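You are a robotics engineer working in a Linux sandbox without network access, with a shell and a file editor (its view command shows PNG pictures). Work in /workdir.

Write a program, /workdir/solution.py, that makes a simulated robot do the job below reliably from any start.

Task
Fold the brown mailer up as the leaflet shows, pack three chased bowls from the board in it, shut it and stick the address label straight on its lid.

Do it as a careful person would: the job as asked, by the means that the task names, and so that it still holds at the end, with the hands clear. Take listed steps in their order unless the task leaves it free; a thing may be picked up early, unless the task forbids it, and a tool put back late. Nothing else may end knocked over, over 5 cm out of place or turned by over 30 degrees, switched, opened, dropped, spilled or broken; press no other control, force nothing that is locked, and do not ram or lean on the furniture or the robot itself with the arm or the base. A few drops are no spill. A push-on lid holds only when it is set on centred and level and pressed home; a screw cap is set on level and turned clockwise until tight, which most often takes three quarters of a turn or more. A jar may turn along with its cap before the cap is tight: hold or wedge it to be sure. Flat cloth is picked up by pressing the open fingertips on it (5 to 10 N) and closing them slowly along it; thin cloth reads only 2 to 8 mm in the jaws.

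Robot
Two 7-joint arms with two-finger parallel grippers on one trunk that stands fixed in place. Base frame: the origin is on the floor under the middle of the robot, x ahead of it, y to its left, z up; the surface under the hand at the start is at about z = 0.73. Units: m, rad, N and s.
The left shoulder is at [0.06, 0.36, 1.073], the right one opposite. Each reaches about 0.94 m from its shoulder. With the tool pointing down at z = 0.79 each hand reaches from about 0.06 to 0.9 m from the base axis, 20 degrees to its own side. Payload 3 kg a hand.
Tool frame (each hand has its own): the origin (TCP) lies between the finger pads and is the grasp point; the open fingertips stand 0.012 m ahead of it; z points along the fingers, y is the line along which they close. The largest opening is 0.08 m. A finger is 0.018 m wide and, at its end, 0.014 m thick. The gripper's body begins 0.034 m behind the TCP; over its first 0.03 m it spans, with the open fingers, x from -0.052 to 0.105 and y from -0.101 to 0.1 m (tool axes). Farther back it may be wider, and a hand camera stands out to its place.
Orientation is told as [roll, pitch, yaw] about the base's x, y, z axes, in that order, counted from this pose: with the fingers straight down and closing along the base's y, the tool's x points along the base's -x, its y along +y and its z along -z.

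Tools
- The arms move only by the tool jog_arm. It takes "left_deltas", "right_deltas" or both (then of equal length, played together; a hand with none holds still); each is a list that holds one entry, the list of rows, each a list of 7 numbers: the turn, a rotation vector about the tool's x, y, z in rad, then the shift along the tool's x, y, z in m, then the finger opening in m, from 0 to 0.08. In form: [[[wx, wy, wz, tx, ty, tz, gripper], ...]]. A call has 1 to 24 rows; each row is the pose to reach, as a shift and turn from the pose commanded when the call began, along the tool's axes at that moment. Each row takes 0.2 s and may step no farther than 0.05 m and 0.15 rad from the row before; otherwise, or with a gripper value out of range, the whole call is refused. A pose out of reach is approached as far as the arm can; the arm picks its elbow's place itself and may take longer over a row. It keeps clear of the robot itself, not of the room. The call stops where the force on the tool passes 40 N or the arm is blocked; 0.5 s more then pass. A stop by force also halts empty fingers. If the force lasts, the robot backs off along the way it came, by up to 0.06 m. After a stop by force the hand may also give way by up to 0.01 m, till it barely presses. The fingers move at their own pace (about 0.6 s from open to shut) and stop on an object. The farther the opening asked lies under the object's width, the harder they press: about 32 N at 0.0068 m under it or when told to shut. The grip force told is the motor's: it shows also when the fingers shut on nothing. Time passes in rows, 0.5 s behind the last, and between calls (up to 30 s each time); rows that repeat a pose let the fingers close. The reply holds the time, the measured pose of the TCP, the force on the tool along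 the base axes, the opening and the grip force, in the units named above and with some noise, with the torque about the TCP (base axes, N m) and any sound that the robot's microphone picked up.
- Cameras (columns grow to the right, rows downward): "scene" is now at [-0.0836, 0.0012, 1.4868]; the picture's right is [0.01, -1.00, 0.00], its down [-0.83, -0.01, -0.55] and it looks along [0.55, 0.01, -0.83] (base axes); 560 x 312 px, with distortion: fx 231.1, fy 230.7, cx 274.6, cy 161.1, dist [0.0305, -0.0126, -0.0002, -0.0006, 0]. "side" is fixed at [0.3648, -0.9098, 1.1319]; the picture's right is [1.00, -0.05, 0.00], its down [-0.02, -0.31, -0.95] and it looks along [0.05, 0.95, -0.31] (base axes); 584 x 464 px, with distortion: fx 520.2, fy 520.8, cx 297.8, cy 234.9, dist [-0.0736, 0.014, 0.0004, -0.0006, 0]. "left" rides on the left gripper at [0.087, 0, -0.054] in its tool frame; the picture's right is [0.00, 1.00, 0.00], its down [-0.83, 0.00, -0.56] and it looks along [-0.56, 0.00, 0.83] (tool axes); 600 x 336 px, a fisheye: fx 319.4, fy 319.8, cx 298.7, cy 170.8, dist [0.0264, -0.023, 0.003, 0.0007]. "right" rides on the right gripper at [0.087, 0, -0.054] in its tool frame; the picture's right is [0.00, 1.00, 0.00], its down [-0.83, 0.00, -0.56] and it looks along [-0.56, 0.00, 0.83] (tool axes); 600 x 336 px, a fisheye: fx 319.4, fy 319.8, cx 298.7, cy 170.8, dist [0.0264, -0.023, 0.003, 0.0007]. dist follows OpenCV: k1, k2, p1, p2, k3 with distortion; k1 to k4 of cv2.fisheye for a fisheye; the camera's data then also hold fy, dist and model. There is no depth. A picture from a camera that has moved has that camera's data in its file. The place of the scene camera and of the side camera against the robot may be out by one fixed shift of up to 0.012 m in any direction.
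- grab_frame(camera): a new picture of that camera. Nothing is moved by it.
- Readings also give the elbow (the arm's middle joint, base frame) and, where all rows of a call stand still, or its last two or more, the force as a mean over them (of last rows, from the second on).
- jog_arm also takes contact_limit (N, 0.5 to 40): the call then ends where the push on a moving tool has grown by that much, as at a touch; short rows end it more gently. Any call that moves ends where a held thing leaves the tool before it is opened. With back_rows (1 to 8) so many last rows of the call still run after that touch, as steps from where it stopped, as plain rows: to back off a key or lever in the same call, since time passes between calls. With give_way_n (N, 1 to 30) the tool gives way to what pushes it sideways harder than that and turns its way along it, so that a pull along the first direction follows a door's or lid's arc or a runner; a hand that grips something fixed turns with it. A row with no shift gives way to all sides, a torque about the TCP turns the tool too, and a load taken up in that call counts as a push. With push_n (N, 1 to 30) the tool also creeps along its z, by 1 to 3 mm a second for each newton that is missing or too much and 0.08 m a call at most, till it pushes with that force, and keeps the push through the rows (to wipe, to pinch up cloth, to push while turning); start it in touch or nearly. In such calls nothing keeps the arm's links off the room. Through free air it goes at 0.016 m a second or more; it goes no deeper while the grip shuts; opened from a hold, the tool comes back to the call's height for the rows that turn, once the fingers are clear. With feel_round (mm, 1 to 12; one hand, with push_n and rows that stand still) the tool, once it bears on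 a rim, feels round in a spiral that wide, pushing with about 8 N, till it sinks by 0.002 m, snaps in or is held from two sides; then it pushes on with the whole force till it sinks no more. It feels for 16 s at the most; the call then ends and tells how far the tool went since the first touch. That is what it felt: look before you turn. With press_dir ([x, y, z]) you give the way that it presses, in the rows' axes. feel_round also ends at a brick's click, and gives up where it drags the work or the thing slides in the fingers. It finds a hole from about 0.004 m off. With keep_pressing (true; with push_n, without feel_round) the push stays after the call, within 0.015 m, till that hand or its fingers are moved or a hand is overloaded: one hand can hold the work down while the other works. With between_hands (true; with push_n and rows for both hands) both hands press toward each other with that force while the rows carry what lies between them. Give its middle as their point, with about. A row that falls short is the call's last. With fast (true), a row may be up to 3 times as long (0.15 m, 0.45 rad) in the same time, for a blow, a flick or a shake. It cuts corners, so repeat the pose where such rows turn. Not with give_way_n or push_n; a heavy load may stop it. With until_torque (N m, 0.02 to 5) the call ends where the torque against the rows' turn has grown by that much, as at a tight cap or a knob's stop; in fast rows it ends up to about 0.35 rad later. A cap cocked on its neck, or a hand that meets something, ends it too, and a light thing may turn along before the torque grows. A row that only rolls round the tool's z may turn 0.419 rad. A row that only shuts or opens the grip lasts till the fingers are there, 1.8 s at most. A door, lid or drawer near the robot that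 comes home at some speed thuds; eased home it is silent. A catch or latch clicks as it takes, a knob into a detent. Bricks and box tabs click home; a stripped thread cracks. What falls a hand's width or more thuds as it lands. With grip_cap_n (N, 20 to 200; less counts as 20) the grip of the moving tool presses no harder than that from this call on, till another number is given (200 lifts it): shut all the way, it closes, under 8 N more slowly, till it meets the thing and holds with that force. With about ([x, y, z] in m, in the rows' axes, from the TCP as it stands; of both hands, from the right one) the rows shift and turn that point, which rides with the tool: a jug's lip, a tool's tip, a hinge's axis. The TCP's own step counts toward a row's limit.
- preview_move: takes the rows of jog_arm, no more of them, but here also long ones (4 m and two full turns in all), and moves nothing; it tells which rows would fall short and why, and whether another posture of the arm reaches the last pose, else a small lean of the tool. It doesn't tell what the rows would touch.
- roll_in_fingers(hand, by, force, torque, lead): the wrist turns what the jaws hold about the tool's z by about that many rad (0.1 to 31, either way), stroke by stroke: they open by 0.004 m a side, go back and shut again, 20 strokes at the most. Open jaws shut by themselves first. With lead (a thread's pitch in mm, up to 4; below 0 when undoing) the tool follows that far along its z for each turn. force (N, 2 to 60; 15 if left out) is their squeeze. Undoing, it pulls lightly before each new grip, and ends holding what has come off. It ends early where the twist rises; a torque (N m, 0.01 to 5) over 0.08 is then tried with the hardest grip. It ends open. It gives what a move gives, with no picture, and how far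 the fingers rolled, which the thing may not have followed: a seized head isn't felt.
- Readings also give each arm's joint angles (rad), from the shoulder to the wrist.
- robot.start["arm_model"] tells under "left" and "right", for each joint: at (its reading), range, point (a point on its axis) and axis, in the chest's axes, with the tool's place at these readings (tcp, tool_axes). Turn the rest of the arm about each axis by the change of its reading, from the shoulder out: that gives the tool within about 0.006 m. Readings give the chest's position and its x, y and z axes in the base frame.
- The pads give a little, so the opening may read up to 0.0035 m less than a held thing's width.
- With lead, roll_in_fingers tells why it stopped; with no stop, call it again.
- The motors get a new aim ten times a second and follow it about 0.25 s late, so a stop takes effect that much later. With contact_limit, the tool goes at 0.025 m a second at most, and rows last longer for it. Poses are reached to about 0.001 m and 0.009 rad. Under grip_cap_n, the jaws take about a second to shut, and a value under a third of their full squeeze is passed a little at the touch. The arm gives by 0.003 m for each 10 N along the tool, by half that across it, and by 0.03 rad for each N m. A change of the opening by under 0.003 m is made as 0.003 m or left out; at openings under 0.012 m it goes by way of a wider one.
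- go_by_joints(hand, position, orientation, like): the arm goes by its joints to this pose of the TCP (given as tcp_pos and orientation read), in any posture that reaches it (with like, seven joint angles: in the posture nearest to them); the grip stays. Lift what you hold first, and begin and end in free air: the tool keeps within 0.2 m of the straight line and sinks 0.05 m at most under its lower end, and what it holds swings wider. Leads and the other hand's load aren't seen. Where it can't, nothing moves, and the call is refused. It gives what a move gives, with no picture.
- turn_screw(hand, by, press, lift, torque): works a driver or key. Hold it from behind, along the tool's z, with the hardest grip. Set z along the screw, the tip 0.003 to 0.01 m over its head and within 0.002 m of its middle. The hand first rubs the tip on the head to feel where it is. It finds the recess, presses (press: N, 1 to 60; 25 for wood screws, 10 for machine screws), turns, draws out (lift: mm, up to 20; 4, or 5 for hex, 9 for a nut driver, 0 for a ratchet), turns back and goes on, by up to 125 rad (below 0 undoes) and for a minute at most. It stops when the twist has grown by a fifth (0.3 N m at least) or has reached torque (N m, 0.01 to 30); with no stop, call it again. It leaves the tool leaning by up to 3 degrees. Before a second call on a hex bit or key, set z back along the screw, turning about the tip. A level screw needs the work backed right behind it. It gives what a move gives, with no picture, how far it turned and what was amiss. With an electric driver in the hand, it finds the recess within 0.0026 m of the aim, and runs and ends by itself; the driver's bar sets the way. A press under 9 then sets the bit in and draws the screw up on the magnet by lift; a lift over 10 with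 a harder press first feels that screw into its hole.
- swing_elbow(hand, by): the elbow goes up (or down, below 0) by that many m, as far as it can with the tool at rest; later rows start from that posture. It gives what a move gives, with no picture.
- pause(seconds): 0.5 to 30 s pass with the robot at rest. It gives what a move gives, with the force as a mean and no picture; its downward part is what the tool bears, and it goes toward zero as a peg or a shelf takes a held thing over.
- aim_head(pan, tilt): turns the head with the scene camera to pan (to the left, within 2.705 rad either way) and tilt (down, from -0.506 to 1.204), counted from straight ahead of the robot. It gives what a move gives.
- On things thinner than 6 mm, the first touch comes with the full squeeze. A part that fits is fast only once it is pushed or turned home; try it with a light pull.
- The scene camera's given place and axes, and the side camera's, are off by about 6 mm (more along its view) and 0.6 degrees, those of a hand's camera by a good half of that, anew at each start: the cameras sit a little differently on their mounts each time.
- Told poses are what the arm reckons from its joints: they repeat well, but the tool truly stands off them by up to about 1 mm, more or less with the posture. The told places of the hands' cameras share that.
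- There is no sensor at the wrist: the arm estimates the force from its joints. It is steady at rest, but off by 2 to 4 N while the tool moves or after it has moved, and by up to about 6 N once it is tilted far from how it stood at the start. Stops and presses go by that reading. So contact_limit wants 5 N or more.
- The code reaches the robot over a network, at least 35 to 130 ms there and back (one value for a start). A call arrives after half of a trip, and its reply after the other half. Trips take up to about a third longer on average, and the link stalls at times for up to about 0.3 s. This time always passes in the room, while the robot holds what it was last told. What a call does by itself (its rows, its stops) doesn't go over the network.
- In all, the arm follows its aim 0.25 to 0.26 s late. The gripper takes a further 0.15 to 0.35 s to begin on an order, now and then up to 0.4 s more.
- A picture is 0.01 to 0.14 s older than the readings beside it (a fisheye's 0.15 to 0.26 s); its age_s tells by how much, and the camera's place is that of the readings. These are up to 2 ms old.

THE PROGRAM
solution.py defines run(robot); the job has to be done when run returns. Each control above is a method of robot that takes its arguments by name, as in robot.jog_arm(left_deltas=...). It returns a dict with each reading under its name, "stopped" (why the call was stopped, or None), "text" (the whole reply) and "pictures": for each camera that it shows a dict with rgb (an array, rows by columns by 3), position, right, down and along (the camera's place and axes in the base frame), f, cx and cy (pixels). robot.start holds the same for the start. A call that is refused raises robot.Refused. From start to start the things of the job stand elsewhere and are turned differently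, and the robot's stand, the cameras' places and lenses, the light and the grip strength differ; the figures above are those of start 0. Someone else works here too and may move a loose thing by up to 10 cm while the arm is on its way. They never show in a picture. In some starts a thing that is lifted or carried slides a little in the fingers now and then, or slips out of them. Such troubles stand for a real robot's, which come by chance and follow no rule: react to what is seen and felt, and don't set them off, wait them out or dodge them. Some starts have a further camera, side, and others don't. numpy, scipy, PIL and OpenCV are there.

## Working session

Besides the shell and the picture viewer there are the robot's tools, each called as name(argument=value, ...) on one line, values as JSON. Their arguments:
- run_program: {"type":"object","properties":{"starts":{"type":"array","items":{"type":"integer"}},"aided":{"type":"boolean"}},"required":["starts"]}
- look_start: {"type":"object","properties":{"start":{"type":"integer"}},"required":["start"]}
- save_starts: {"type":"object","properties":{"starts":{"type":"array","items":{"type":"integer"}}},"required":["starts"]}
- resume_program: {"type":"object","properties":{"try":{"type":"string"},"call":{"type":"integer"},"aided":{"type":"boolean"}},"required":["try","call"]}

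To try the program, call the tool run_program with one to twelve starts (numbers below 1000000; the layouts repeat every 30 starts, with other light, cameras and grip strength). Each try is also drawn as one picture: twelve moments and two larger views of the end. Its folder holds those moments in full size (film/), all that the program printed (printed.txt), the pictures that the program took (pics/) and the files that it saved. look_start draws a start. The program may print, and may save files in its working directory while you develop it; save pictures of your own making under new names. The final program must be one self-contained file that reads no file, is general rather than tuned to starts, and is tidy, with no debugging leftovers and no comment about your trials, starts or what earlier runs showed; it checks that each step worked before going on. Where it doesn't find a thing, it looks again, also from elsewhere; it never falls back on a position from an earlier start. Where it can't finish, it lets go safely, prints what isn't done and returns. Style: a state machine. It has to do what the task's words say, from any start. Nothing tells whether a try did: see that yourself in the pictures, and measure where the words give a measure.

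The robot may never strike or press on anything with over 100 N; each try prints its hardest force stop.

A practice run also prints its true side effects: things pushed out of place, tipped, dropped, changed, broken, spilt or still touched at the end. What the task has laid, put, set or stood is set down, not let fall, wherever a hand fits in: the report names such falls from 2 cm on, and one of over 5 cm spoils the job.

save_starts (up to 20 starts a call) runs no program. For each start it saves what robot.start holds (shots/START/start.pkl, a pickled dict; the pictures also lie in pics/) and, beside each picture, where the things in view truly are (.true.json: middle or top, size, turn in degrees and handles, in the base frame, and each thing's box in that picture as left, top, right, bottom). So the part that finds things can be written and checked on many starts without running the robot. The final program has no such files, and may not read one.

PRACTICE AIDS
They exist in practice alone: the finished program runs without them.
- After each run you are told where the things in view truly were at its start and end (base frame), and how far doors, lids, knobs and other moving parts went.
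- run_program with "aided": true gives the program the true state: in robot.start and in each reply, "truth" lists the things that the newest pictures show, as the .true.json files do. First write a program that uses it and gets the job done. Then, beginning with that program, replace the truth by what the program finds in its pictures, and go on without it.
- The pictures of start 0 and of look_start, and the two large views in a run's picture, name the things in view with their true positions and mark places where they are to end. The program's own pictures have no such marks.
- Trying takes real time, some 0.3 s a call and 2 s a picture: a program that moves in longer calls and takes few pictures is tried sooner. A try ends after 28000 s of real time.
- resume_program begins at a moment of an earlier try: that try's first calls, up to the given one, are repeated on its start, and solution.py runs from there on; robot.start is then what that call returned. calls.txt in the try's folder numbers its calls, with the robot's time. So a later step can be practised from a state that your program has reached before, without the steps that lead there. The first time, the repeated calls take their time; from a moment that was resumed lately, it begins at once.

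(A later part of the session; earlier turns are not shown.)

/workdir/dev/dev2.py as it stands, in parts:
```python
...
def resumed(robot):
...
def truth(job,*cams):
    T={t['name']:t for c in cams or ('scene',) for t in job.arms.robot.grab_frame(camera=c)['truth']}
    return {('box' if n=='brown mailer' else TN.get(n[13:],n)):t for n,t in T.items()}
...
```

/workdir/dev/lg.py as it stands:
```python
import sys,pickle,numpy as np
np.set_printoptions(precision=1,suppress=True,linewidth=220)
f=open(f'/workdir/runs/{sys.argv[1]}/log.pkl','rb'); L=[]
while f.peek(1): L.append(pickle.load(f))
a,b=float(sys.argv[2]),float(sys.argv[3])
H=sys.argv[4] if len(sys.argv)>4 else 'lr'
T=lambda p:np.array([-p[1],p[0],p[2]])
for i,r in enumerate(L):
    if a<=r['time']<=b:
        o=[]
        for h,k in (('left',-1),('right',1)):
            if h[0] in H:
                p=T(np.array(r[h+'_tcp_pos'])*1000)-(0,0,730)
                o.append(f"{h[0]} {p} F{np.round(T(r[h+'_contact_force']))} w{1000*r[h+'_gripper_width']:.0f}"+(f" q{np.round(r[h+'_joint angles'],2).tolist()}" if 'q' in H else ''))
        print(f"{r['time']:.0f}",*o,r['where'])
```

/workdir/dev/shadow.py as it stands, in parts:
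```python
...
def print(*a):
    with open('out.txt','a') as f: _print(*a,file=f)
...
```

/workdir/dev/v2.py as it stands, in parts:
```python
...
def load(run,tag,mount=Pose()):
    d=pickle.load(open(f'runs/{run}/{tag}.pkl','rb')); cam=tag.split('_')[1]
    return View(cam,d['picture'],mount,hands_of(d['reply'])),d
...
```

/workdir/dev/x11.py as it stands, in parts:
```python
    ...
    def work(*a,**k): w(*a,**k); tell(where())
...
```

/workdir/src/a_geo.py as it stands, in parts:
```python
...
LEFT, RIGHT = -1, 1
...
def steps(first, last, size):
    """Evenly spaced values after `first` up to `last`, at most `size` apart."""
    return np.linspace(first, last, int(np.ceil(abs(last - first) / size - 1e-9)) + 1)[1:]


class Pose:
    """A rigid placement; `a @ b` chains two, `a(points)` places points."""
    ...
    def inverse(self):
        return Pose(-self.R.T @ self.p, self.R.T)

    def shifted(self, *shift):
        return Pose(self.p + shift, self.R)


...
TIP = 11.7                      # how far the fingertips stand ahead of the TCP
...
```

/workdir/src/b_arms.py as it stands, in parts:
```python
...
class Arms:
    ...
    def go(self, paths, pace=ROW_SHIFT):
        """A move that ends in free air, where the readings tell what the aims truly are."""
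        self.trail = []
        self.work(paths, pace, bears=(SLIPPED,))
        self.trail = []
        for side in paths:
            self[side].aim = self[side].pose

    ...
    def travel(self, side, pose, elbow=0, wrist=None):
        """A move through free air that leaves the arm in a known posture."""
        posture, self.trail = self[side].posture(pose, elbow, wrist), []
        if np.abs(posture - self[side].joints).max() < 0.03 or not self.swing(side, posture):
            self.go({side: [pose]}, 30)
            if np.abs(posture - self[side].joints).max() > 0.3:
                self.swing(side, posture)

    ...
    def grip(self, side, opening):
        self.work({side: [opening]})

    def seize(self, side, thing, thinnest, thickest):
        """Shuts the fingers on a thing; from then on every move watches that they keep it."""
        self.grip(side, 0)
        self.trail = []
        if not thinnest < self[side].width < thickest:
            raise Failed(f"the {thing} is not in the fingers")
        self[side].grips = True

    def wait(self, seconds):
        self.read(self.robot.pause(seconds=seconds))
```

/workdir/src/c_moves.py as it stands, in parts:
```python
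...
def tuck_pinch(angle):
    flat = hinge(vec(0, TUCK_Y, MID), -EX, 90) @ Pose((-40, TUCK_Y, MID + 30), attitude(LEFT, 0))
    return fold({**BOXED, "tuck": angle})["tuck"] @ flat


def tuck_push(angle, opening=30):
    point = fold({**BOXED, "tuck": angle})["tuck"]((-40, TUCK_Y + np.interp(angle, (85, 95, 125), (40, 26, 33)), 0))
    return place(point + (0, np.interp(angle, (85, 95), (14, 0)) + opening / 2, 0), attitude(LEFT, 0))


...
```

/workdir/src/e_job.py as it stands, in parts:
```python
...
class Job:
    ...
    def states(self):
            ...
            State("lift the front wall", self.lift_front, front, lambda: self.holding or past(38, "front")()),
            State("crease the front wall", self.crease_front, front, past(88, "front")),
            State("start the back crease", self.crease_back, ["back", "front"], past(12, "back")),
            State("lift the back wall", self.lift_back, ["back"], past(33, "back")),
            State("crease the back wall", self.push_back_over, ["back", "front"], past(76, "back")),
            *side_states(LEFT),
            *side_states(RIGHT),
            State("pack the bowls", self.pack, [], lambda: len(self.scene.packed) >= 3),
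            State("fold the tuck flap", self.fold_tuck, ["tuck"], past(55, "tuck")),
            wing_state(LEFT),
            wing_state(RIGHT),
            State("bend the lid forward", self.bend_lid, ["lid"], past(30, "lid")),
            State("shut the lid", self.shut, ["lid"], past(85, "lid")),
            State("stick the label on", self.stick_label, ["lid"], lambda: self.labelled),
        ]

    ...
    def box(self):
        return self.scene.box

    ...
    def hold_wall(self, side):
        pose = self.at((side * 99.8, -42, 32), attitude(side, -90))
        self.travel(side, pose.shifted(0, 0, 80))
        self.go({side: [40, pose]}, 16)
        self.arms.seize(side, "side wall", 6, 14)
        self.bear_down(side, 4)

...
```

```bash
cd /workdir && cat dev/dev2.py | cut -c1-260; cat dev/res; cat dev/x13.py
```

```text
# ---- dev helpers
import pickle
np.set_printoptions(precision=1,suppress=True,linewidth=200)
def short(n): return ''.join(w[0] for w in n[13:].split()).upper() if 'lid'!=n[13:] else 'LID'
TN={'front wall':'front','back wall':'back','lid':'lid','tuck flap':'tuck'}
for _s in HAND.values():
    TN.update({f'{_s} front ear':f'{_s} front ear',f'{_s} back ear':f'{_s} back ear',f'{_s} outer wall':f'{_s} outer',f'{_s} wall top':f'{_s} top',f'{_s} inner wall':f'{_s} inner',f'{_s} lid wing':f'{_s} wing'})
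PRESET={}; LOG=[]
def reach(side,T):
    d=T.inverse()((side*360,60,343))+(0,0,207); return np.hypot(np.hypot(d[0],d[1])-88,d[2])
START=[None]
def fk(h,q,S=None):
    S=S or START[0]
    m=S['arm_model'][h]; R=np.eye(3); t=np.array(S['chest position'],float); P=[];A=[]
    for p,a,q0,qq in zip(m['point'],m['axis'],m['at'],q):
        p=np.array(p);a=np.array(a)/np.linalg.norm(a); P.append(R@p+t); A.append(R@a)
        r=Rotation.from_rotvec(a*(qq-q0)).as_matrix(); t=t+R@(p-r@p); R=R@r
    return np.array(P),np.array(A),R@np.array(m['tcp'])+t,R@np.array(m['tool_axes']).T
def caps(h,q):
    P,A,tcp,R=fk(h,q); W=P[5]; f=-A[4] if A[4]@(W-P[3])<0 else A[4]; n=A[5]*(-1 if h=='left' else 1); z=R[:,2]
    c7=tcp-0.207*z
    return {'fork':(W+.085*n,W+.085*n-.13*f,.043),'fore':(W-.26*f,W-.17*f+.03*n,.055),'l6':(W-.01*n,W+.04*n,.048),'l6b':(W,c7,.045),'l7':(c7-.04*z,c7+.09*z,.045),'body':(tcp-.07*z-.075*R[:,1],tcp-.07*z+.075*R[:,1],.03),'elbow':(P[3]-.06*A[3],P[3]+.06*A[3],.06)
def segd(a,b,c,d):
    s=np.linspace(0,1,12)[:,None]; p=a+s*(b-a); u=d-c; t=np.clip((p-c)@u/(u@u),0,1)[:,None]; return np.linalg.norm(p-c-t*u,axis=1).min()
def gap(ql,qr):
    L,R=caps('left',ql),caps('right',qr)
    return min((round(1000*(segd(a,b,c,d)-r-s)),i,j) for i,(a,b,r) in L.items() for j,(c,d,s) in R.items())
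DRY=False
import sys
def where():
    f=sys._getframe(); o=[]
    while f:
        if isinstance(f.f_locals.get('self'),Job) and f.f_code.co_name not in('run','<lambda>','carry_out'): o.append(f'{f.f_code.co_name}:{f.f_lineno-f.f_code.co_firstlineno}'); job=f.f_locals['self']
        f=f.f_back
    return '<'.join(o[:2])
def snapshot():
    f=sys._getframe()
    while f:
        j=f.f_locals.get('self')
        if isinstance(j,Job) and hasattr(j,'labelled'):
            s=j.scene; P=lambda p:p and (p.p.tolist(),p.R.tolist())
            return dict(box=P(s.box),angles={k:float(v) for k,v in s.angles.items()},edge=s.edge and float(s.edge),board=P(s.board),label=P(s.label),loose=[b.tolist() for b in s.loose],packed=[b.tolist() for b in s.packed],mounts={c:P(m) for c,m in s.mounts.it
        f=f.f_back
def resumed(robot):
    job=Job(robot); s=job.scene; S=STATE; P=lambda p:Pose(p[0],np.array(p[1]))
    s.box=P(S['box']); s.angles.update(S['angles']); s.edge=S['edge']; s.board=P(S['board']); s.set_label(P(S['label'])); s.loose=[np.array(b) for b in S['loose']]; s.packed=[np.array(b) for b in S['packed']]
    s.mounts.update({c:P(m) for c,m in S['mounts'].items()}); s.card_redness=S['redness']; job.holding=set(S['holding']); job.berth=P(S.get('berth') or S['box']); job.latched=set(S['latched'])
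    for k,h in job.arms.hands.items():
        if robot.start[h.name+'_finger_force']>5: h.opening=0.0
        h.grips=k in job.holding
        a=P(S['aim'][k])
        if np.linalg.norm(a.p-h.pose.p)<15: h.aim=a
    return job
def go_on(job,first,last=99):
    S=job.states()[first:last]; job.states=lambda:S; job.run()
def truth(job,*cams):
    T={t['name']:t for c in cams or ('scene',) for t in job.arms.robot.grab_frame(camera=c)['truth']}
    return {('box' if n=='brown mailer' else TN.get(n[13:],n)):t for n,t in T.items()}
Arms0=Arms
class Arms(Arms0):
    def __init__(s,robot):
        START[0]=robot.start; s.reply=robot.start; super().__init__(robot)
    def read(s,r):
        super().read(r); s.reply=r
        if DRY: return r
        LOG.append({**{k:v for k,v in r.items() if k not in ('pictures','truth')},'where':where(),'aim':{k:(s[k].aim.p,s[k].aim.R) for k in HAND},'job':snapshot()}); pickle.dump(LOG[-1],open('log.pkl','ab'))
        g=gap(r['left_joint angles'],r['right_joint angles'])
        if g[0]<15: print('   gap',g,f"t={r['time']:.0f}",where())
        for l in s.reply['text'].split('\n'):
            if l and not l.startswith(('time','left_','right_','chest','head','left joints allow','right joints allow','stops so far')): print('   !!',l[:130],f"t={r['time']:.0f}",where())
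        return r
    def sh(s,tag,*sides):
        o=f'[{tag}] t={s.reply["time"]:.0f}'
        for k in sides:
            h=s[k]; o+=f' {h.name[0]} tip={h.pose((0,0,TIP))} e={h.pose.p-h.aim.p} F={h.force} w={h.width:.1f}'
        print(o)
#!/usr/bin/env python3
"""res RUN TIME extra.py|first[:last] -> builds solution.py to resume at the last call up to TIME"""
import sys,pickle,glob,os,subprocess,numpy as np,re
os.chdir('/workdir'); RUN,T=sys.argv[1],float(sys.argv[2])
f=open(f'runs/{RUN}/log.pkl','rb'); L=[]
while f.peek(1): L.append(pickle.load(f))
i=max(i for i,r in enumerate(L) if r['time']<=T+0.5); r=L[i]
nxt=L[min(i+1,len(L)-1)]
S=nxt.get('job') if len(sys.argv)>4 else r.get('job')
P=lambda p:(np.array(p[0]).tolist(),np.array(p[1]).tolist())
if not S:
    exec(open('dev/dry0.py').read()); n=int(RUN.split('start')[1])%30; fk_=Fake(n,0,False); TT={t['name']:t for t in fk_.start['truth']}
    D=[pickle.load(open(p,'rb')) for p in sorted(glob.glob(f'runs/{RUN}/p*.pkl'))]; k=max(k for k,d in enumerate(D) if d['reply']['time']<=T+0.5); d=D[k]
    out=open(f'runs/{RUN}/out.txt').read(); m=[m for m in re.finditer(r'<\d+ t(\d+)> M=(\S+),(\S+),(\S+)',out) if float(m[1])<=T+1][-1]
    Q=lambda p:(p.p.tolist(),p.R.tolist())
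    S=dict(box=Q(flat(*map(float,m.groups()[1:]))),angles={a:float(b) for a,b in d['expected'][2].items()},edge=float(re.search(r'edge (\d+)',out)[1]),board=Q(flat(*tpose(TT['board']).p[:2],yaw_of(tpose(TT['board'])),10)),label=Q(tpose(TT['address label'])),
      loose=[(tpose(t).p+(0,0,11)).tolist() for t in fk_.start['truth'] if 'bowl' in t['name']],packed=[],mounts={c:P(next(e['mount'] for e in D[7:] if c in e['picture'].get('camera',c) and e['picture']['f']==fk_.start['pictures'][c]['f'])) if 0 else P(pickle.load(open(sorted(glob.glob(f'runs/{RUN}/p*_{c}.pkl'))[4],'rb'))['mount']) for c in('left','right')},redness={a:float(b) for a,b in d['redness'].items()},holding=[],latched=[])
S['aim']={k:P(a) for k,a in nxt['aim'].items()}
calls=[l.split() for l in open(f'runs/{RUN}/calls.txt')]; call=max(int(c[0]) for c in calls if c[0].isdigit() and float(c[1])<=r['time']+0.06)
x=sys.argv[3]
subprocess.run(['dev/mk3']+[x]*x.endswith('.py'))
with open('solution.py','a') as f:
    f.write(f'\nSTATE={S!r}\n')
    if not x.endswith('.py'): f.write(f'def run(robot): go_on(resumed(robot),{x.replace(":",",")})\n')
print("try",RUN,'call',call,'t',r['time'],r['where'])
def run(robot):
    job=resumed(robot); side=LEFT; A=job.arms
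    def tell(tag):
        T=truth(job,'scene','left')
        v=[T.get(k,{}).get('now') for k in ('left outer','left top','left inner','front','back')]
        h=A[side]; print(tag,f'z={h.pose((0,0,TIP))[2]:.1f} F={h.force} Fr={A[RIGHT].force} w={h.width:.1f}',v,'clicks',A.clicks)
    A.grip(side,70); job.go({side:[A[side].aim.shifted(0,0,90)]},20); job.let_go(RIGHT)
    job.go({RIGHT: [job.outward(A[RIGHT].aim, RIGHT, 0, -50, 0)]})
    job.angles.update({part(side, name): 90 for name in ("front ear", "back ear")})
    job.angles.update({part(side, name): 54 for name in SIDE_CHAIN})
    job.look('front','back','left outer'); job.attempt=1
    for n in ('hold_front','leave_front_leaning','hold_lid','roll_side','press_tabs_home'):
        def wrap_(f,n):
            def g(*a): f(*a); tell(n)
            return g
        setattr(job,n,wrap_(getattr(job,n),n))
    job.fold_side(side); job.look('front','back','left outer'); tell('end')
```

```bash
cd /workdir && cat > dev/x14.py <<'EOF'
def run(robot):
    job=resumed(robot); A=job.arms; self=job
    def tell(tag):
        T=truth(job,'scene'); T.update(truth(job,'side') if 'side' in robot.start['pictures'] else {})
        h=A[LEFT]; print(tag,f'tip={job.box.inverse()(h.pose((0,0,TIP)))} F={h.force} w={h.width:.1f}',{k:T.get(k,{}).get('now') for k in ('tuck','lid','back','left wing')},T.get('box',{}).get('tilt'))
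    def pinched(first, last, size):
        return [self.box @ tuck_pinch(angle) for angle in steps(first, last, size)]
    tell('begin')
    self.hold_wall(RIGHT)
    pose = self.box @ tuck_pinch(0)
    self.travel(LEFT, pose.shifted(0, 0, 60))
    self.go({LEFT: [40, pose]}, 15)
    self.arms.seize(LEFT, "tuck flap", 1, 11); tell('seized')
    self.work({LEFT: pinched(0, 62, 4)}); tell('62')
    self.wait(3)
    self.work({LEFT: pinched(62, 31, 6)}); tell('31')
    self.arms.grip(LEFT, 30); tell('open')
    self.go({LEFT: [self.arms[LEFT].aim @ Pose((0, 0, -45))]}); tell('retreat')
    start, end = self.box @ tuck_push(18), self.box @ tuck_push(125)
    self.go({LEFT: [start.shifted(0, 0, 35), start]}); tell('start')
    for a in range(18,125,18):
        self.work({LEFT: [self.box @ tuck_push(angle) for angle in steps(a, min(a+18,125), 6)]}, 6); tell(a+18)
EOF
dev/res 107_start66 772.5 x14.py
```

```text
try 107_start66 call 432 t 772.2 look:4<succeeds:2
```

View /workdir/runs/107_start66/film/10_810s.png

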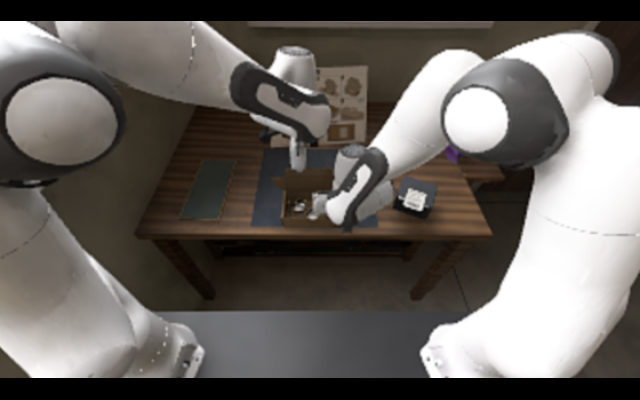

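resume_program(try="107_start66", call=432, aided=true)

```text
start 66: the program ran to its end; ended at 804 s after 32 calls; force stops 0; side effects: parcel flap is still touched; parcel right side is still touched; parcel right inner is still touched; picture: runs/108_start66/film.png
truly, at the start (base frame, m): brown mailer middle [0.538, -0.015, 0.731], turned -80.0 degrees; chased bowl middle [0.618, 0.39, 0.751], turned -91.0 degrees; brown mailer inside top [0.542, -0.014, 0.733], turned -80.0 degrees; chased bowl middle [0.523, 0.392, 0.751], turned -91.0 degrees; chased bowl middle [0.713, 0.388, 0.751], turned -91.0 degrees; address label middle [0.506, -0.34, 0.805], turned -116.0 degrees; board middle [0.618, 0.39, 0.735], turned -91.0 degrees; brown mailer right outer wall middle [0.561, -0.142, 0.731], turned to -0.0 degrees (shut 90.0, open 0.0); brown mailer right wall top middle [0.566, -0.172, 0.731], turned to 0.0 degrees (shut 90.0, open 0.0); brown mailer right back ear middle [0.643, -0.123, 0.731], turned to 0.0 degrees (shut 90.0, open 0.0); brown mailer right inner wall middle [0.572, -0.201, 0.731], turned to 0.0 degrees (shut 90.0, open 0.0); brown mailer right front ear middle [0.477, -0.154, 0.731], turned to -0.0 degrees (shut 90.0, open 0.0); brown mailer back wall middle [0.622, 0.001, 0.731], turned to -0.0 degrees (shut 90.0, open 0.0); brown mailer front wall middle [0.454, -0.03, 0.731], turned to 0.0 degrees (shut 90.0, open 0.0); brown mailer right lid wing middle [0.726, -0.093, 0.731], turned to 0.0 degrees (shut 90.0, open 0.0); brown mailer lid middle [0.704, 0.016, 0.731], turned to -0.0 degrees (shut 90.0, open 0.0)
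truly, at the end (base frame, m): brown mailer middle [0.5, -0.001, 0.731], turned -90.0 degrees; chased bowl middle [0.528, -0.044, 0.744], turned -78.0 degrees; brown mailer inside top [0.504, -0.001, 0.733], turned -90.0 degrees; chased bowl middle [0.522, 0.048, 0.744], turned -106.0 degrees; chased bowl middle [0.491, -0.003, 0.744], turned -88.0 degrees; address label middle [0.506, -0.34, 0.805], turned -116.0 degrees; brown mailer right front ear middle [0.467, -0.101, 0.757], turned to 89.5 degrees (shut 90.0, open 0.0); brown mailer right wall top middle [0.501, -0.101, 0.785], turned to 80.9 degrees (shut 90.0, open 0.0); brown mailer tuck flap middle [0.533, -0.001, 0.884], turned to 126.5 degrees (shut 90.0, open 0.0); brown mailer right inner wall middle [0.501, -0.098, 0.76], turned to 99.5 degrees (shut 90.0, open 0.0); brown mailer right outer wall middle [0.501, -0.105, 0.758], turned to 89.6 degrees (shut 90.0, open 0.0); brown mailer lid middle [0.555, -0.001, 0.842], turned to 4.9 degrees (shut 90.0, open 0.0); brown mailer right back ear middle [0.534, -0.101, 0.757], turned to 89.5 degrees (shut 90.0, open 0.0); brown mailer left lid wing middle [0.555, 0.11, 0.843], turned to -1.2 degrees (shut 90.0, open 0.0); brown mailer front wall middle [0.441, -0.001, 0.758], turned to 89.4 degrees (shut 90.0, open 0.0); brown mailer right lid wing middle [0.555, -0.112, 0.843], turned to 0.8 degrees (shut 90.0, open 0.0)
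truly, parts that move: brown mailer right outer wall turns from 90 (shut) to 0 (open) degrees: -0 at the start, -0 to 90.5 on the way, 89.6 at the end; brown mailer right wall top turns from 90 (shut) to 0 (open) degrees: 0 at the start, 0 to 98.7 on the way, 80.9 at the end; brown mailer right back ear turns from 90 (shut) to 0 (open) degrees: 0 at the start, -31.2 to 134.7 on the way, 89.5 at the end; brown mailer right inner wall turns from 90 (shut) to 0 (open) degrees: 0 at the start, 0 to 110 on the way, 99.5 at the end; brown mailer right front ear turns from 90 (shut) to 0 (open) degrees: -0 at the start, -53.6 to 143.6 on the way, 89.5 at the end; brown mailer back wall turns from 90 (shut) to 0 (open) degrees: -0 at the start, -0 to 149.1 on the way, 88.7 at the end; brown mailer front wall turns from 90 (shut) to 0 (open) degrees: 0 at the start, 0 to 154.9 on the way, 89.4 at the end; brown mailer right lid wing turns from 90 (shut) to 0 (open) degrees: 0 at the start, 0 to 1 on the way, 0.8 at the end
```

```bash
cd /workdir; cat runs/108_start66/out.txt | cut -c1-200; for r in runs/10[47]_*; do grep -h -A1 "fold the tuck" $r/out.txt | grep -o "<[0-9]* t" | tr -d '<t\n'; done; echo; for r in runs/10[47]_*; do n=$(basename $r); python3 dev/lg.py $n 600 1000 l 2>/dev/null| grep "fold_tuck:1[1678]" | awk -v n=$n '{printf "%s ", $0}' | sed 's/<succeeds:2//g; s/fold_tuck//g' | cut -c1-230; echo; done
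```

```text
begin tip=[-160.5 -109.1  235.2] F=[0.9 1.7 0.1] w=80.0 {'tuck': -0.0, 'lid': None, 'back': None, 'left wing': -1.2} 0
   !! heard: click, click t=778 hold_wall:4
seized tip=[-40.1  59.4 188.2] F=[-1.3  0.3  0.9] w=2.9 {'tuck': -0.8, 'lid': 2.1, 'back': None, 'left wing': -1.2} 0
62 tip=[-40.   42.  178.5] F=[1.  2.3 3.8] w=2.9 {'tuck': 60.0, 'lid': 2.2, 'back': None, 'left wing': -1.2} 0
31 tip=[-40.1  49.8 185.5] F=[0.  1.9 0.7] w=2.9 {'tuck': 31.2, 'lid': 1.6, 'back': None, 'left wing': -1.2} 0
open tip=[-40.2  49.5 184.4] F=[ 0.4  2.2 -1. ] w=29.9 {'tuck': 31.2, 'lid': 1.5, 'back': None, 'left wing': -1.2} 0
retreat tip=[-40.2  25.8 223.1] F=[-0.7  2.3 -2.3] w=29.9 {'tuck': 31.2, 'lid': 1.5, 'back': 88.7, 'left wing': None} 0
start tip=[-40.1  76.7 208. ] F=[ 0.6 -0.   1.2] w=29.9 {'tuck': 31.2, 'lid': 1.5, 'back': None, 'left wing': -1.2} 0
36 tip=[-40.7  66.8 202.6] F=[-0.8  1.7  2.1] w=29.8 {'tuck': 31.3, 'lid': 2.7, 'back': None, 'left wing': -1.2} 0
54 tip=[-40.5  56.9 194.5] F=[-1.5  1.   2.6] w=29.8 {'tuck': 36.8, 'lid': 5.8, 'back': None, 'left wing': -1.2} 0
72 tip=[-40.4  50.6 185. ] F=[-1.5  0.5  6.7] w=30.1 {'tuck': 52.7, 'lid': 6.6, 'back': None, 'left wing': -1.2} 0
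90 tip=[-40.2  48.5 172.9] F=[-2.6 -0.2  8.8] w=30.2 {'tuck': 79.1, 'lid': 5.3, 'back': None, 'left wing': -1.2} 0
108 tip=[-40.4  46.4 165.9] F=[-3.2  0.6 13.4] w=30.2 {'tuck': 97.0, 'lid': 6.3, 'back': None, 'left wing': -1.2} 0
126 tip=[-39.8  46.4 153.6] F=[-1.9 -0.2 10. ] w=30.1 {'tuck': 126.5, 'lid': 4.9, 'back': None, 'left wing': -1.2} 0
49 53 49 49 52 49 49 56 49 54 50 52 50 52 52 53 50 52 56 57 

702 l [-41.  545.1 195.1] F[-1.  0.  0.] w3 :11 706 l [-41.4 579.3 218.4] F[-0.  2.  0.] w30 :16 710 l [-41.3 548.2 166.1] F[-0.  1.  7.] w30 :17 715 l [-41.3 548.3 166. ] F[0. 2. 6.] w30 :18 

772 l [-38.8 546.1 195. ] F[ 2. -2.  2.] w3 :11 775 l [-39.4 579.6 219.7] F[ 0. -1.  0.] w30 :16 780 l [-38.7 548.4 165.7] F[-1. -1.  8.] w30 :17 785 l [-38.7 548.4 165.4] F[-1. -1.  7.] w30 :18 


743 l [-38.9 546.  194.8] F[ 3. -1.  0.] w3 :11 747 l [-39.1 581.  219.7] F[-1. -0.  1.] w30 :16 751 l [-38.2 547.9 164.7] F[ 2. -1.  7.] w30 :17 756 l [-38.2 547.8 164.4] F[ 2. -1.  7.] w30 :18 

691 l [-40.6 547.3 194.8] F[ 0. -1.  3.] w3 :11 695 l [-40.8 580.8 220.3] F[-0.  0.  2.] w30 :16 699 l [-40.  548.6 165.4] F[ 1. -1.  8.] w30 :17 705 l [-39.7 548.3 164.8] F[ 1. -1.  6.] w30 :18 

756 l [-51.  545.9 195.5] F[3. 0. 3.] w3 :11 760 l [-51.7 580.8 219.6] F[ 1. -1.  1.] w30 :16 764 l [-50.7 548.  165.9] F[ 1. -0.  8.] w30 :17 770 l [-50.7 548.1 165.8] F[1. 0. 8.] w30 :18 

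692 l [-38.9 548.3 194.9] F[ 3. -1. -4.] w3 :11 696 l [-38.8 581.7 219.5] F[ 1. -0. -1.] w30 :16 700 l [-38.3 549.8 165.8] F[ 0. -2.  6.] w30 :17 705 l [-38.2 549.9 165.6] F[ 1. -1.  6.] w30 :18 

704 l [-36.7 546.3 194.8] F[2. 1. 2.] w3 :11 707 l [-38.2 580.4 220.2] F[0. 1. 0.] w30 :16 711 l [-36.  549.  165.3] F[ 0. -0.  7.] w30 :17 717 l [-35.9 548.9 164.9] F[0. 0. 6.] w30 :18 

712 l [-63.9 547.5 194.9] F[1. 0. 2.] w3 :11 716 l [-63.5 581.1 218.1] F[-0.  1.  1.] w30 :16 721 l [-63.3 550.7 166.2] F[ 1. -1.  5.] w30 :17 726 l [-63.3 550.7 165.7] F[-1. -1.  5.] w30 :18 


695 l [-38.9 547.  195. ] F[-1.  1.  1.] w3 :11 699 l [-39.  580.3 219.6] F[ 1.  1. -1.] w30 :16 703 l [-37.6 548.6 166.4] F[ 0. -1.  6.] w30 :17 709 l [-37.7 548.7 165.9] F[ 0. -0.  5.] w30 :18 

747 l [-69.  548.4 194.6] F[ 1.  0. -0.] w3 :11 751 l [-68.8 581.7 218.9] F[-0.  0.  0.] w30 :16 755 l [-68.8 549.6 165.2] F[ 1. -0.  7.] w30 :17 760 l [-68.8 549.6 165.2] F[ 1. -0.  6.] w30 :18 

713 l [-38.1 576.3 194.7] F[ 2.  2. -1.] w3 :11 717 l [-38.6 610.1 221.1] F[-0.  0. -2.] w30 :16 721 l [-37.  577.4 165.7] F[1. 0. 5.] w30 :17 726 l [-37.  577.4 165.4] F[1. 0. 4.] w30 :18 

732 l [-39.5 544.8 194.6] F[-0. -3.  2.] w3 :11 736 l [-40.  578.6 219.8] F[-0. -0.  0.] w30 :16 740 l [-38.8 547.8 165.3] F[-1. -1.  7.] w30 :17 745 l [-38.8 547.7 165. ] F[-1. -1.  6.] w30 :18 


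739 l [-39.2 547.3 195.1] F[ 2. -1.  2.] w3 :11 743 l [-39.7 581.2 219.3] F[-1. -0.  2.] w30 :16 747 l [-39.2 550.1 166.1] F[-2. -2. 10.] w30 :17 753 l [-39.2 550.2 166. ] F[-1. -2. 10.] w30 :18 

726 l [-61.7 547.3 194.9] F[ 0. -1.  1.] w3 :11 729 l [-61.9 580.4 220.4] F[-0. -1.  1.] w30 :16 733 l [-61.5 549.8 165.4] F[ 0. -2.  7.] w30 :17 739 l [-61.7 549.8 165. ] F[ 0. -1.  7.] w30 :18 

752 l [-36.8 546.4 194.8] F[ 2. -1. -1.] w3 :11 756 l [-37.1 580.4 220.2] F[ 1. -1. -1.] w30 :16 761 l [-36.3 548.5 166. ] F[-1. -2.  9.] w30 :17 766 l [-36.2 548.5 165.7] F[-0. -2.  8.] w30 :18 

742 l [-39.7 518.9 194.6] F[ 1.  0. -1.] w3 :11 746 l [-39.4 552.8 219.5] F[-0.  2.  0.] w30 :16 750 l [-39.1 521.  165.2] F[1. 2. 6.] w30 :17 756 l [-39.1 521.1 165.2] F[1. 2. 5.] w30 :18 

703 l [-40.5 546.5 194.7] F[-1.  1.  0.] w3 :11 707 l [-40.9 580.3 219.9] F[ 1.  2. -2.] w30 :16 711 l [-40.4 549.3 166.1] F[-1.  0.  7.] w30 :17 716 l [-40.3 549.4 165.9] F[-1.  1.  7.] w30 :18 

716 l [-39.  545.6 195.2] F[-0. -1.  2.] w3 :11 720 l [-39.1 579.9 220.4] F[0. 1. 3.] w30 :16 724 l [-38.9 547.4 165.4] F[-2. -2.  8.] w30 :17 730 l [-38.7 547.6 165.2] F[-1. -1.  7.] w30 :18 

793 l [-39.2 546.7 195.1] F[1. 0. 1.] w3 :11 797 l [-39.4 581.6 220.3] F[1. 0. 2.] w30 :16 801 l [-39.8 551.  180.6] F[-8. -0. 36.] w30 :17 807 l [-39.5 550.8 179.6] F[-7.  0. 34.] w30 :18 

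778 l [-42.1 547.3 195.3] F[ 2. -2. -3.] w3 :11 782 l [-41.4 581.6 220. ] F[ 1. -1.  0.] w30 :16 787 l [-40.7 549.1 164.8] F[ 0. -3.  7.] w30 :17 792 l [-40.7 549.1 164.8] F[ 1. -3.  6.] w30 :18 
```

```bash
cd /workdir && cat > dev/lg2.py <<'EOF'
import sys,pickle,numpy as np
np.set_printoptions(precision=2,suppress=True,linewidth=200)
f=open(f'/workdir/runs/{sys.argv[1]}/log.pkl','rb'); h=sys.argv[4]
while f.peek(1):
    r=pickle.load(f)
    if float(sys.argv[2])<=r['time']<=float(sys.argv[3]):
        print(f"{r['time']:.1f}",np.array(r[h+'_tcp_pos'])*1000-(0,0,730),np.degrees(r[h+'_orientation']).round(1),f"w{r[h+'_gripper_width']*1000:.1f} g{r[h+'_finger_force']}",r[h+'_contact_force'],r[h+'_wrist_torque'],np.array(r[h+'_joint angles']),r['where'].split('<')[0])
EOF
python3 dev/lg2.py 107_start66 780 812 left; echo; python3 dev/lg2.py 108_start66 780 802 left
```

```text
781.4 [562.   39.7 259.3] [  0.1   0.3 -90.4] w80.0 g0.0 [-0.1, 0.8, 0.8] [0.09, -0.08, -0.01] [ 0.57  0.23 -0.    1.99 -0.01  0.93 -1.  ] fold_tuck:6
783.0 [562.6  39.6 199.1] [  0.1  -0.2 -90.3] w40.0 g0.1 [0.9, 0.5, 0.9] [0.29, 0.11, 0.01] [ 0.56  0.32  0.01  2.04  0.    0.79 -1.01] fold_tuck:7
784.2 [562.4  39.5 199.2] [  0.1  -0.2 -90.2] w2.9 g22.0 [0.3, 0.1, 1.2] [0.33, 0.05, -0.2] [ 0.56  0.32  0.01  2.04  0.    0.79 -1.01] fold_tuck:8
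788.0 [534.2  39.6 183.7] [ 61.4  -0.1 -90.3] w2.9 g21.8 [0.8, 1.6, 4.0] [0.41, 0.37, -0.39] [ 1.19  0.28 -0.51  2.33 -2.08  0.6   1.09] fold_tuck:9
791.6 [534.3  39.6 183.6] [ 61.4   0.  -90.2] w2.9 g21.8 [1.1, 1.2, 3.7] [0.43, 0.35, -0.39] [ 1.19  0.28 -0.51  2.33 -2.07  0.6   1.09] fold_tuck:10
793.3 [546.7  39.2 195.1] [ 30.7   0.2 -90.1] w2.9 g21.2 [0.2, -0.6, 0.7] [0.41, 0.01, -0.51] [ 0.93  0.24 -0.38  2.31 -0.91  0.25 -0.15] fold_tuck:11
794.5 [546.6  39.5 194.7] [ 30.8   0.  -89.9] w29.9 g0.0 [1.6, -0.9, -0.7] [0.21, 0.11, -0.24] [ 0.93  0.24 -0.39  2.31 -0.91  0.25 -0.14] fold_tuck:13
795.3 [522.9  39.7 232.9] [ 30.8  -0.1 -89.9] w29.9 g0.1 [3.7, 0.5, -1.7] [0.21, 0.37, -0.35] [ 0.95  0.1  -0.35  2.38 -0.88  0.34 -0.18] fold_tuck:14
796.9 [581.6  39.4 220.3] [  0.2   0.  -90.2] w29.9 g0.1 [0.3, -0.6, 1.5] [0.22, 0.12, -0.07] [ 0.77  0.34 -0.23  1.96  0.1   0.86 -1.09] fold_tuck:16
801.1 [551.   39.8 180.6] [ -1.5  -0.3 -90.4] w30.5 g0.5 [-0.3, 7.7, 36.0] [0.28, 1.19, -0.2] [ 0.76  0.34 -0.19  2.06  0.12  0.77 -1.09] fold_tuck:17
806.6 [550.8  39.5 179.6] [ -1.5  -0.4 -90.5] w30.2 g0.7 [0.0, 7.1, 34.2] [0.22, 1.12, -0.24] [ 0.76  0.34 -0.19  2.06  0.12  0.77 -1.09] fold_tuck:18
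808.4 [538.3  41.  169.8] [ -1.3  -0.4 -90. ] w77.2 g0.0 [14.1, 5.8, 14.8] [0.23, 1.39, -0.27] [ 0.77  0.33 -0.19  2.11  0.12  0.73 -1.07] fold_tuck:19
810.0 [530.4  40.  242.2] [ -0.1   0.1 -90.1] w80.0 g0.2 [0.0, 0.1, -0.9] [0.28, -0.02, -0.17] [ 0.79  0.18 -0.2   2.11  0.05  0.86 -1.01] fold_tuck:21
811.8 [392.9 160.1 247. ] [  0.1  -0.1 -46.9] w80.0 g0.1 [0.5, 0.1, 0.5] [0.26, 0.03, -0.13] [ 0.53 -0.34  0.01  2.71  0.    0.78 -0.28] rest:2

780.9 [558.6  38.2 258.7] [ -0.1   0.3 -89.6] w80.0 g0.1 [0.3, 1.0, -0.6] [0.08, 0.15, -0.06] [ 0.58  0.23 -0.    2.   -0.    0.93 -0.99] 
782.3 [559.4  38.6 199.5] [  0.   -0.2 -89.5] w40.0 g0.0 [0.3, 1.1, 1.3] [0.28, 0.18, -0.06] [ 0.56  0.31  0.01  2.04  0.    0.79 -0.99] 
783.7 [559.2  38.8 199.9] [  0.   -0.3 -89.9] w2.9 g22.1 [0.3, 1.3, 0.9] [0.16, 0.19, -0.28] [ 0.56  0.31  0.01  2.05  0.    0.79 -1.  ] 
787.5 [531.5  38.6 184.1] [ 61.5  -0.1 -90.1] w2.9 g22.0 [2.3, -1.0, 3.8] [0.5, 0.51, -0.44] [ 1.19  0.27 -0.5   2.34 -2.07  0.61  1.09] 
791.2 [531.4  38.6 183.8] [ 61.8  -0.1 -90.1] w2.9 g22.0 [1.8, -1.7, 2.9] [0.51, 0.43, -0.14] [ 1.19  0.27 -0.5   2.34 -2.07  0.62  1.09] 
793.0 [543.5  38.7 195.5] [ 31.3   0.  -89.9] w2.9 g22.0 [1.9, 0.0, 0.7] [0.27, 0.03, -0.21] [ 0.94  0.23 -0.39  2.31 -0.95  0.25 -0.1 ] 
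794.2 [543.2  38.8 194.4] [ 31.3   0.  -90. ] w29.9 g0.0 [2.2, -0.4, -1.0] [0.3, 0.1, -0.21] [ 0.94  0.23 -0.39  2.31 -0.95  0.25 -0.1 ] 
795.1 [519.5  38.7 233.1] [ 31.3   0.  -90. ] w29.9 g0.0 [2.3, 0.7, -2.3] [0.34, 0.12, -0.4] [ 0.96  0.09 -0.36  2.38 -0.91  0.34 -0.15] 
796.8 [576.6  38.9 219.7] [ -0.2  -0.1 -89.5] w29.9 g0.0 [0.0, -0.6, 1.2] [0.21, 0.12, -0.11] [ 0.73  0.33 -0.19  1.97  0.08  0.86 -1.06] 
798.0 [566.6  39.4 214.3] [ -0.1   0.  -89.5] w29.8 g0.0 [1.7, 0.8, 2.1] [0.31, 0.16, -0.17] [ 0.74  0.31 -0.18  2.01  0.08  0.83 -1.05] 
799.2 [556.8  39.1 206.2] [ -0.2   0.  -89.6] w29.8 g0.1 [1.0, 1.5, 2.6] [0.18, 0.13, -0.09] [ 0.74  0.3  -0.18  2.05  0.07  0.81 -1.04] 
800.5 [550.5  39.  196.7] [ -0.3   0.  -89.5] w30.1 g0.8 [0.5, 1.5, 6.7] [0.3, 0.33, -0.1] [ 0.74  0.3  -0.17  2.07  0.08  0.78 -1.04] 
801.8 [548.4  38.8 184.6] [ -0.4   0.  -89.6] w30.2 g0.7 [-0.2, 2.6, 8.8] [0.25, 0.25, -0.06] [ 0.74  0.32 -0.17  2.08  0.08  0.75 -1.04] 
```

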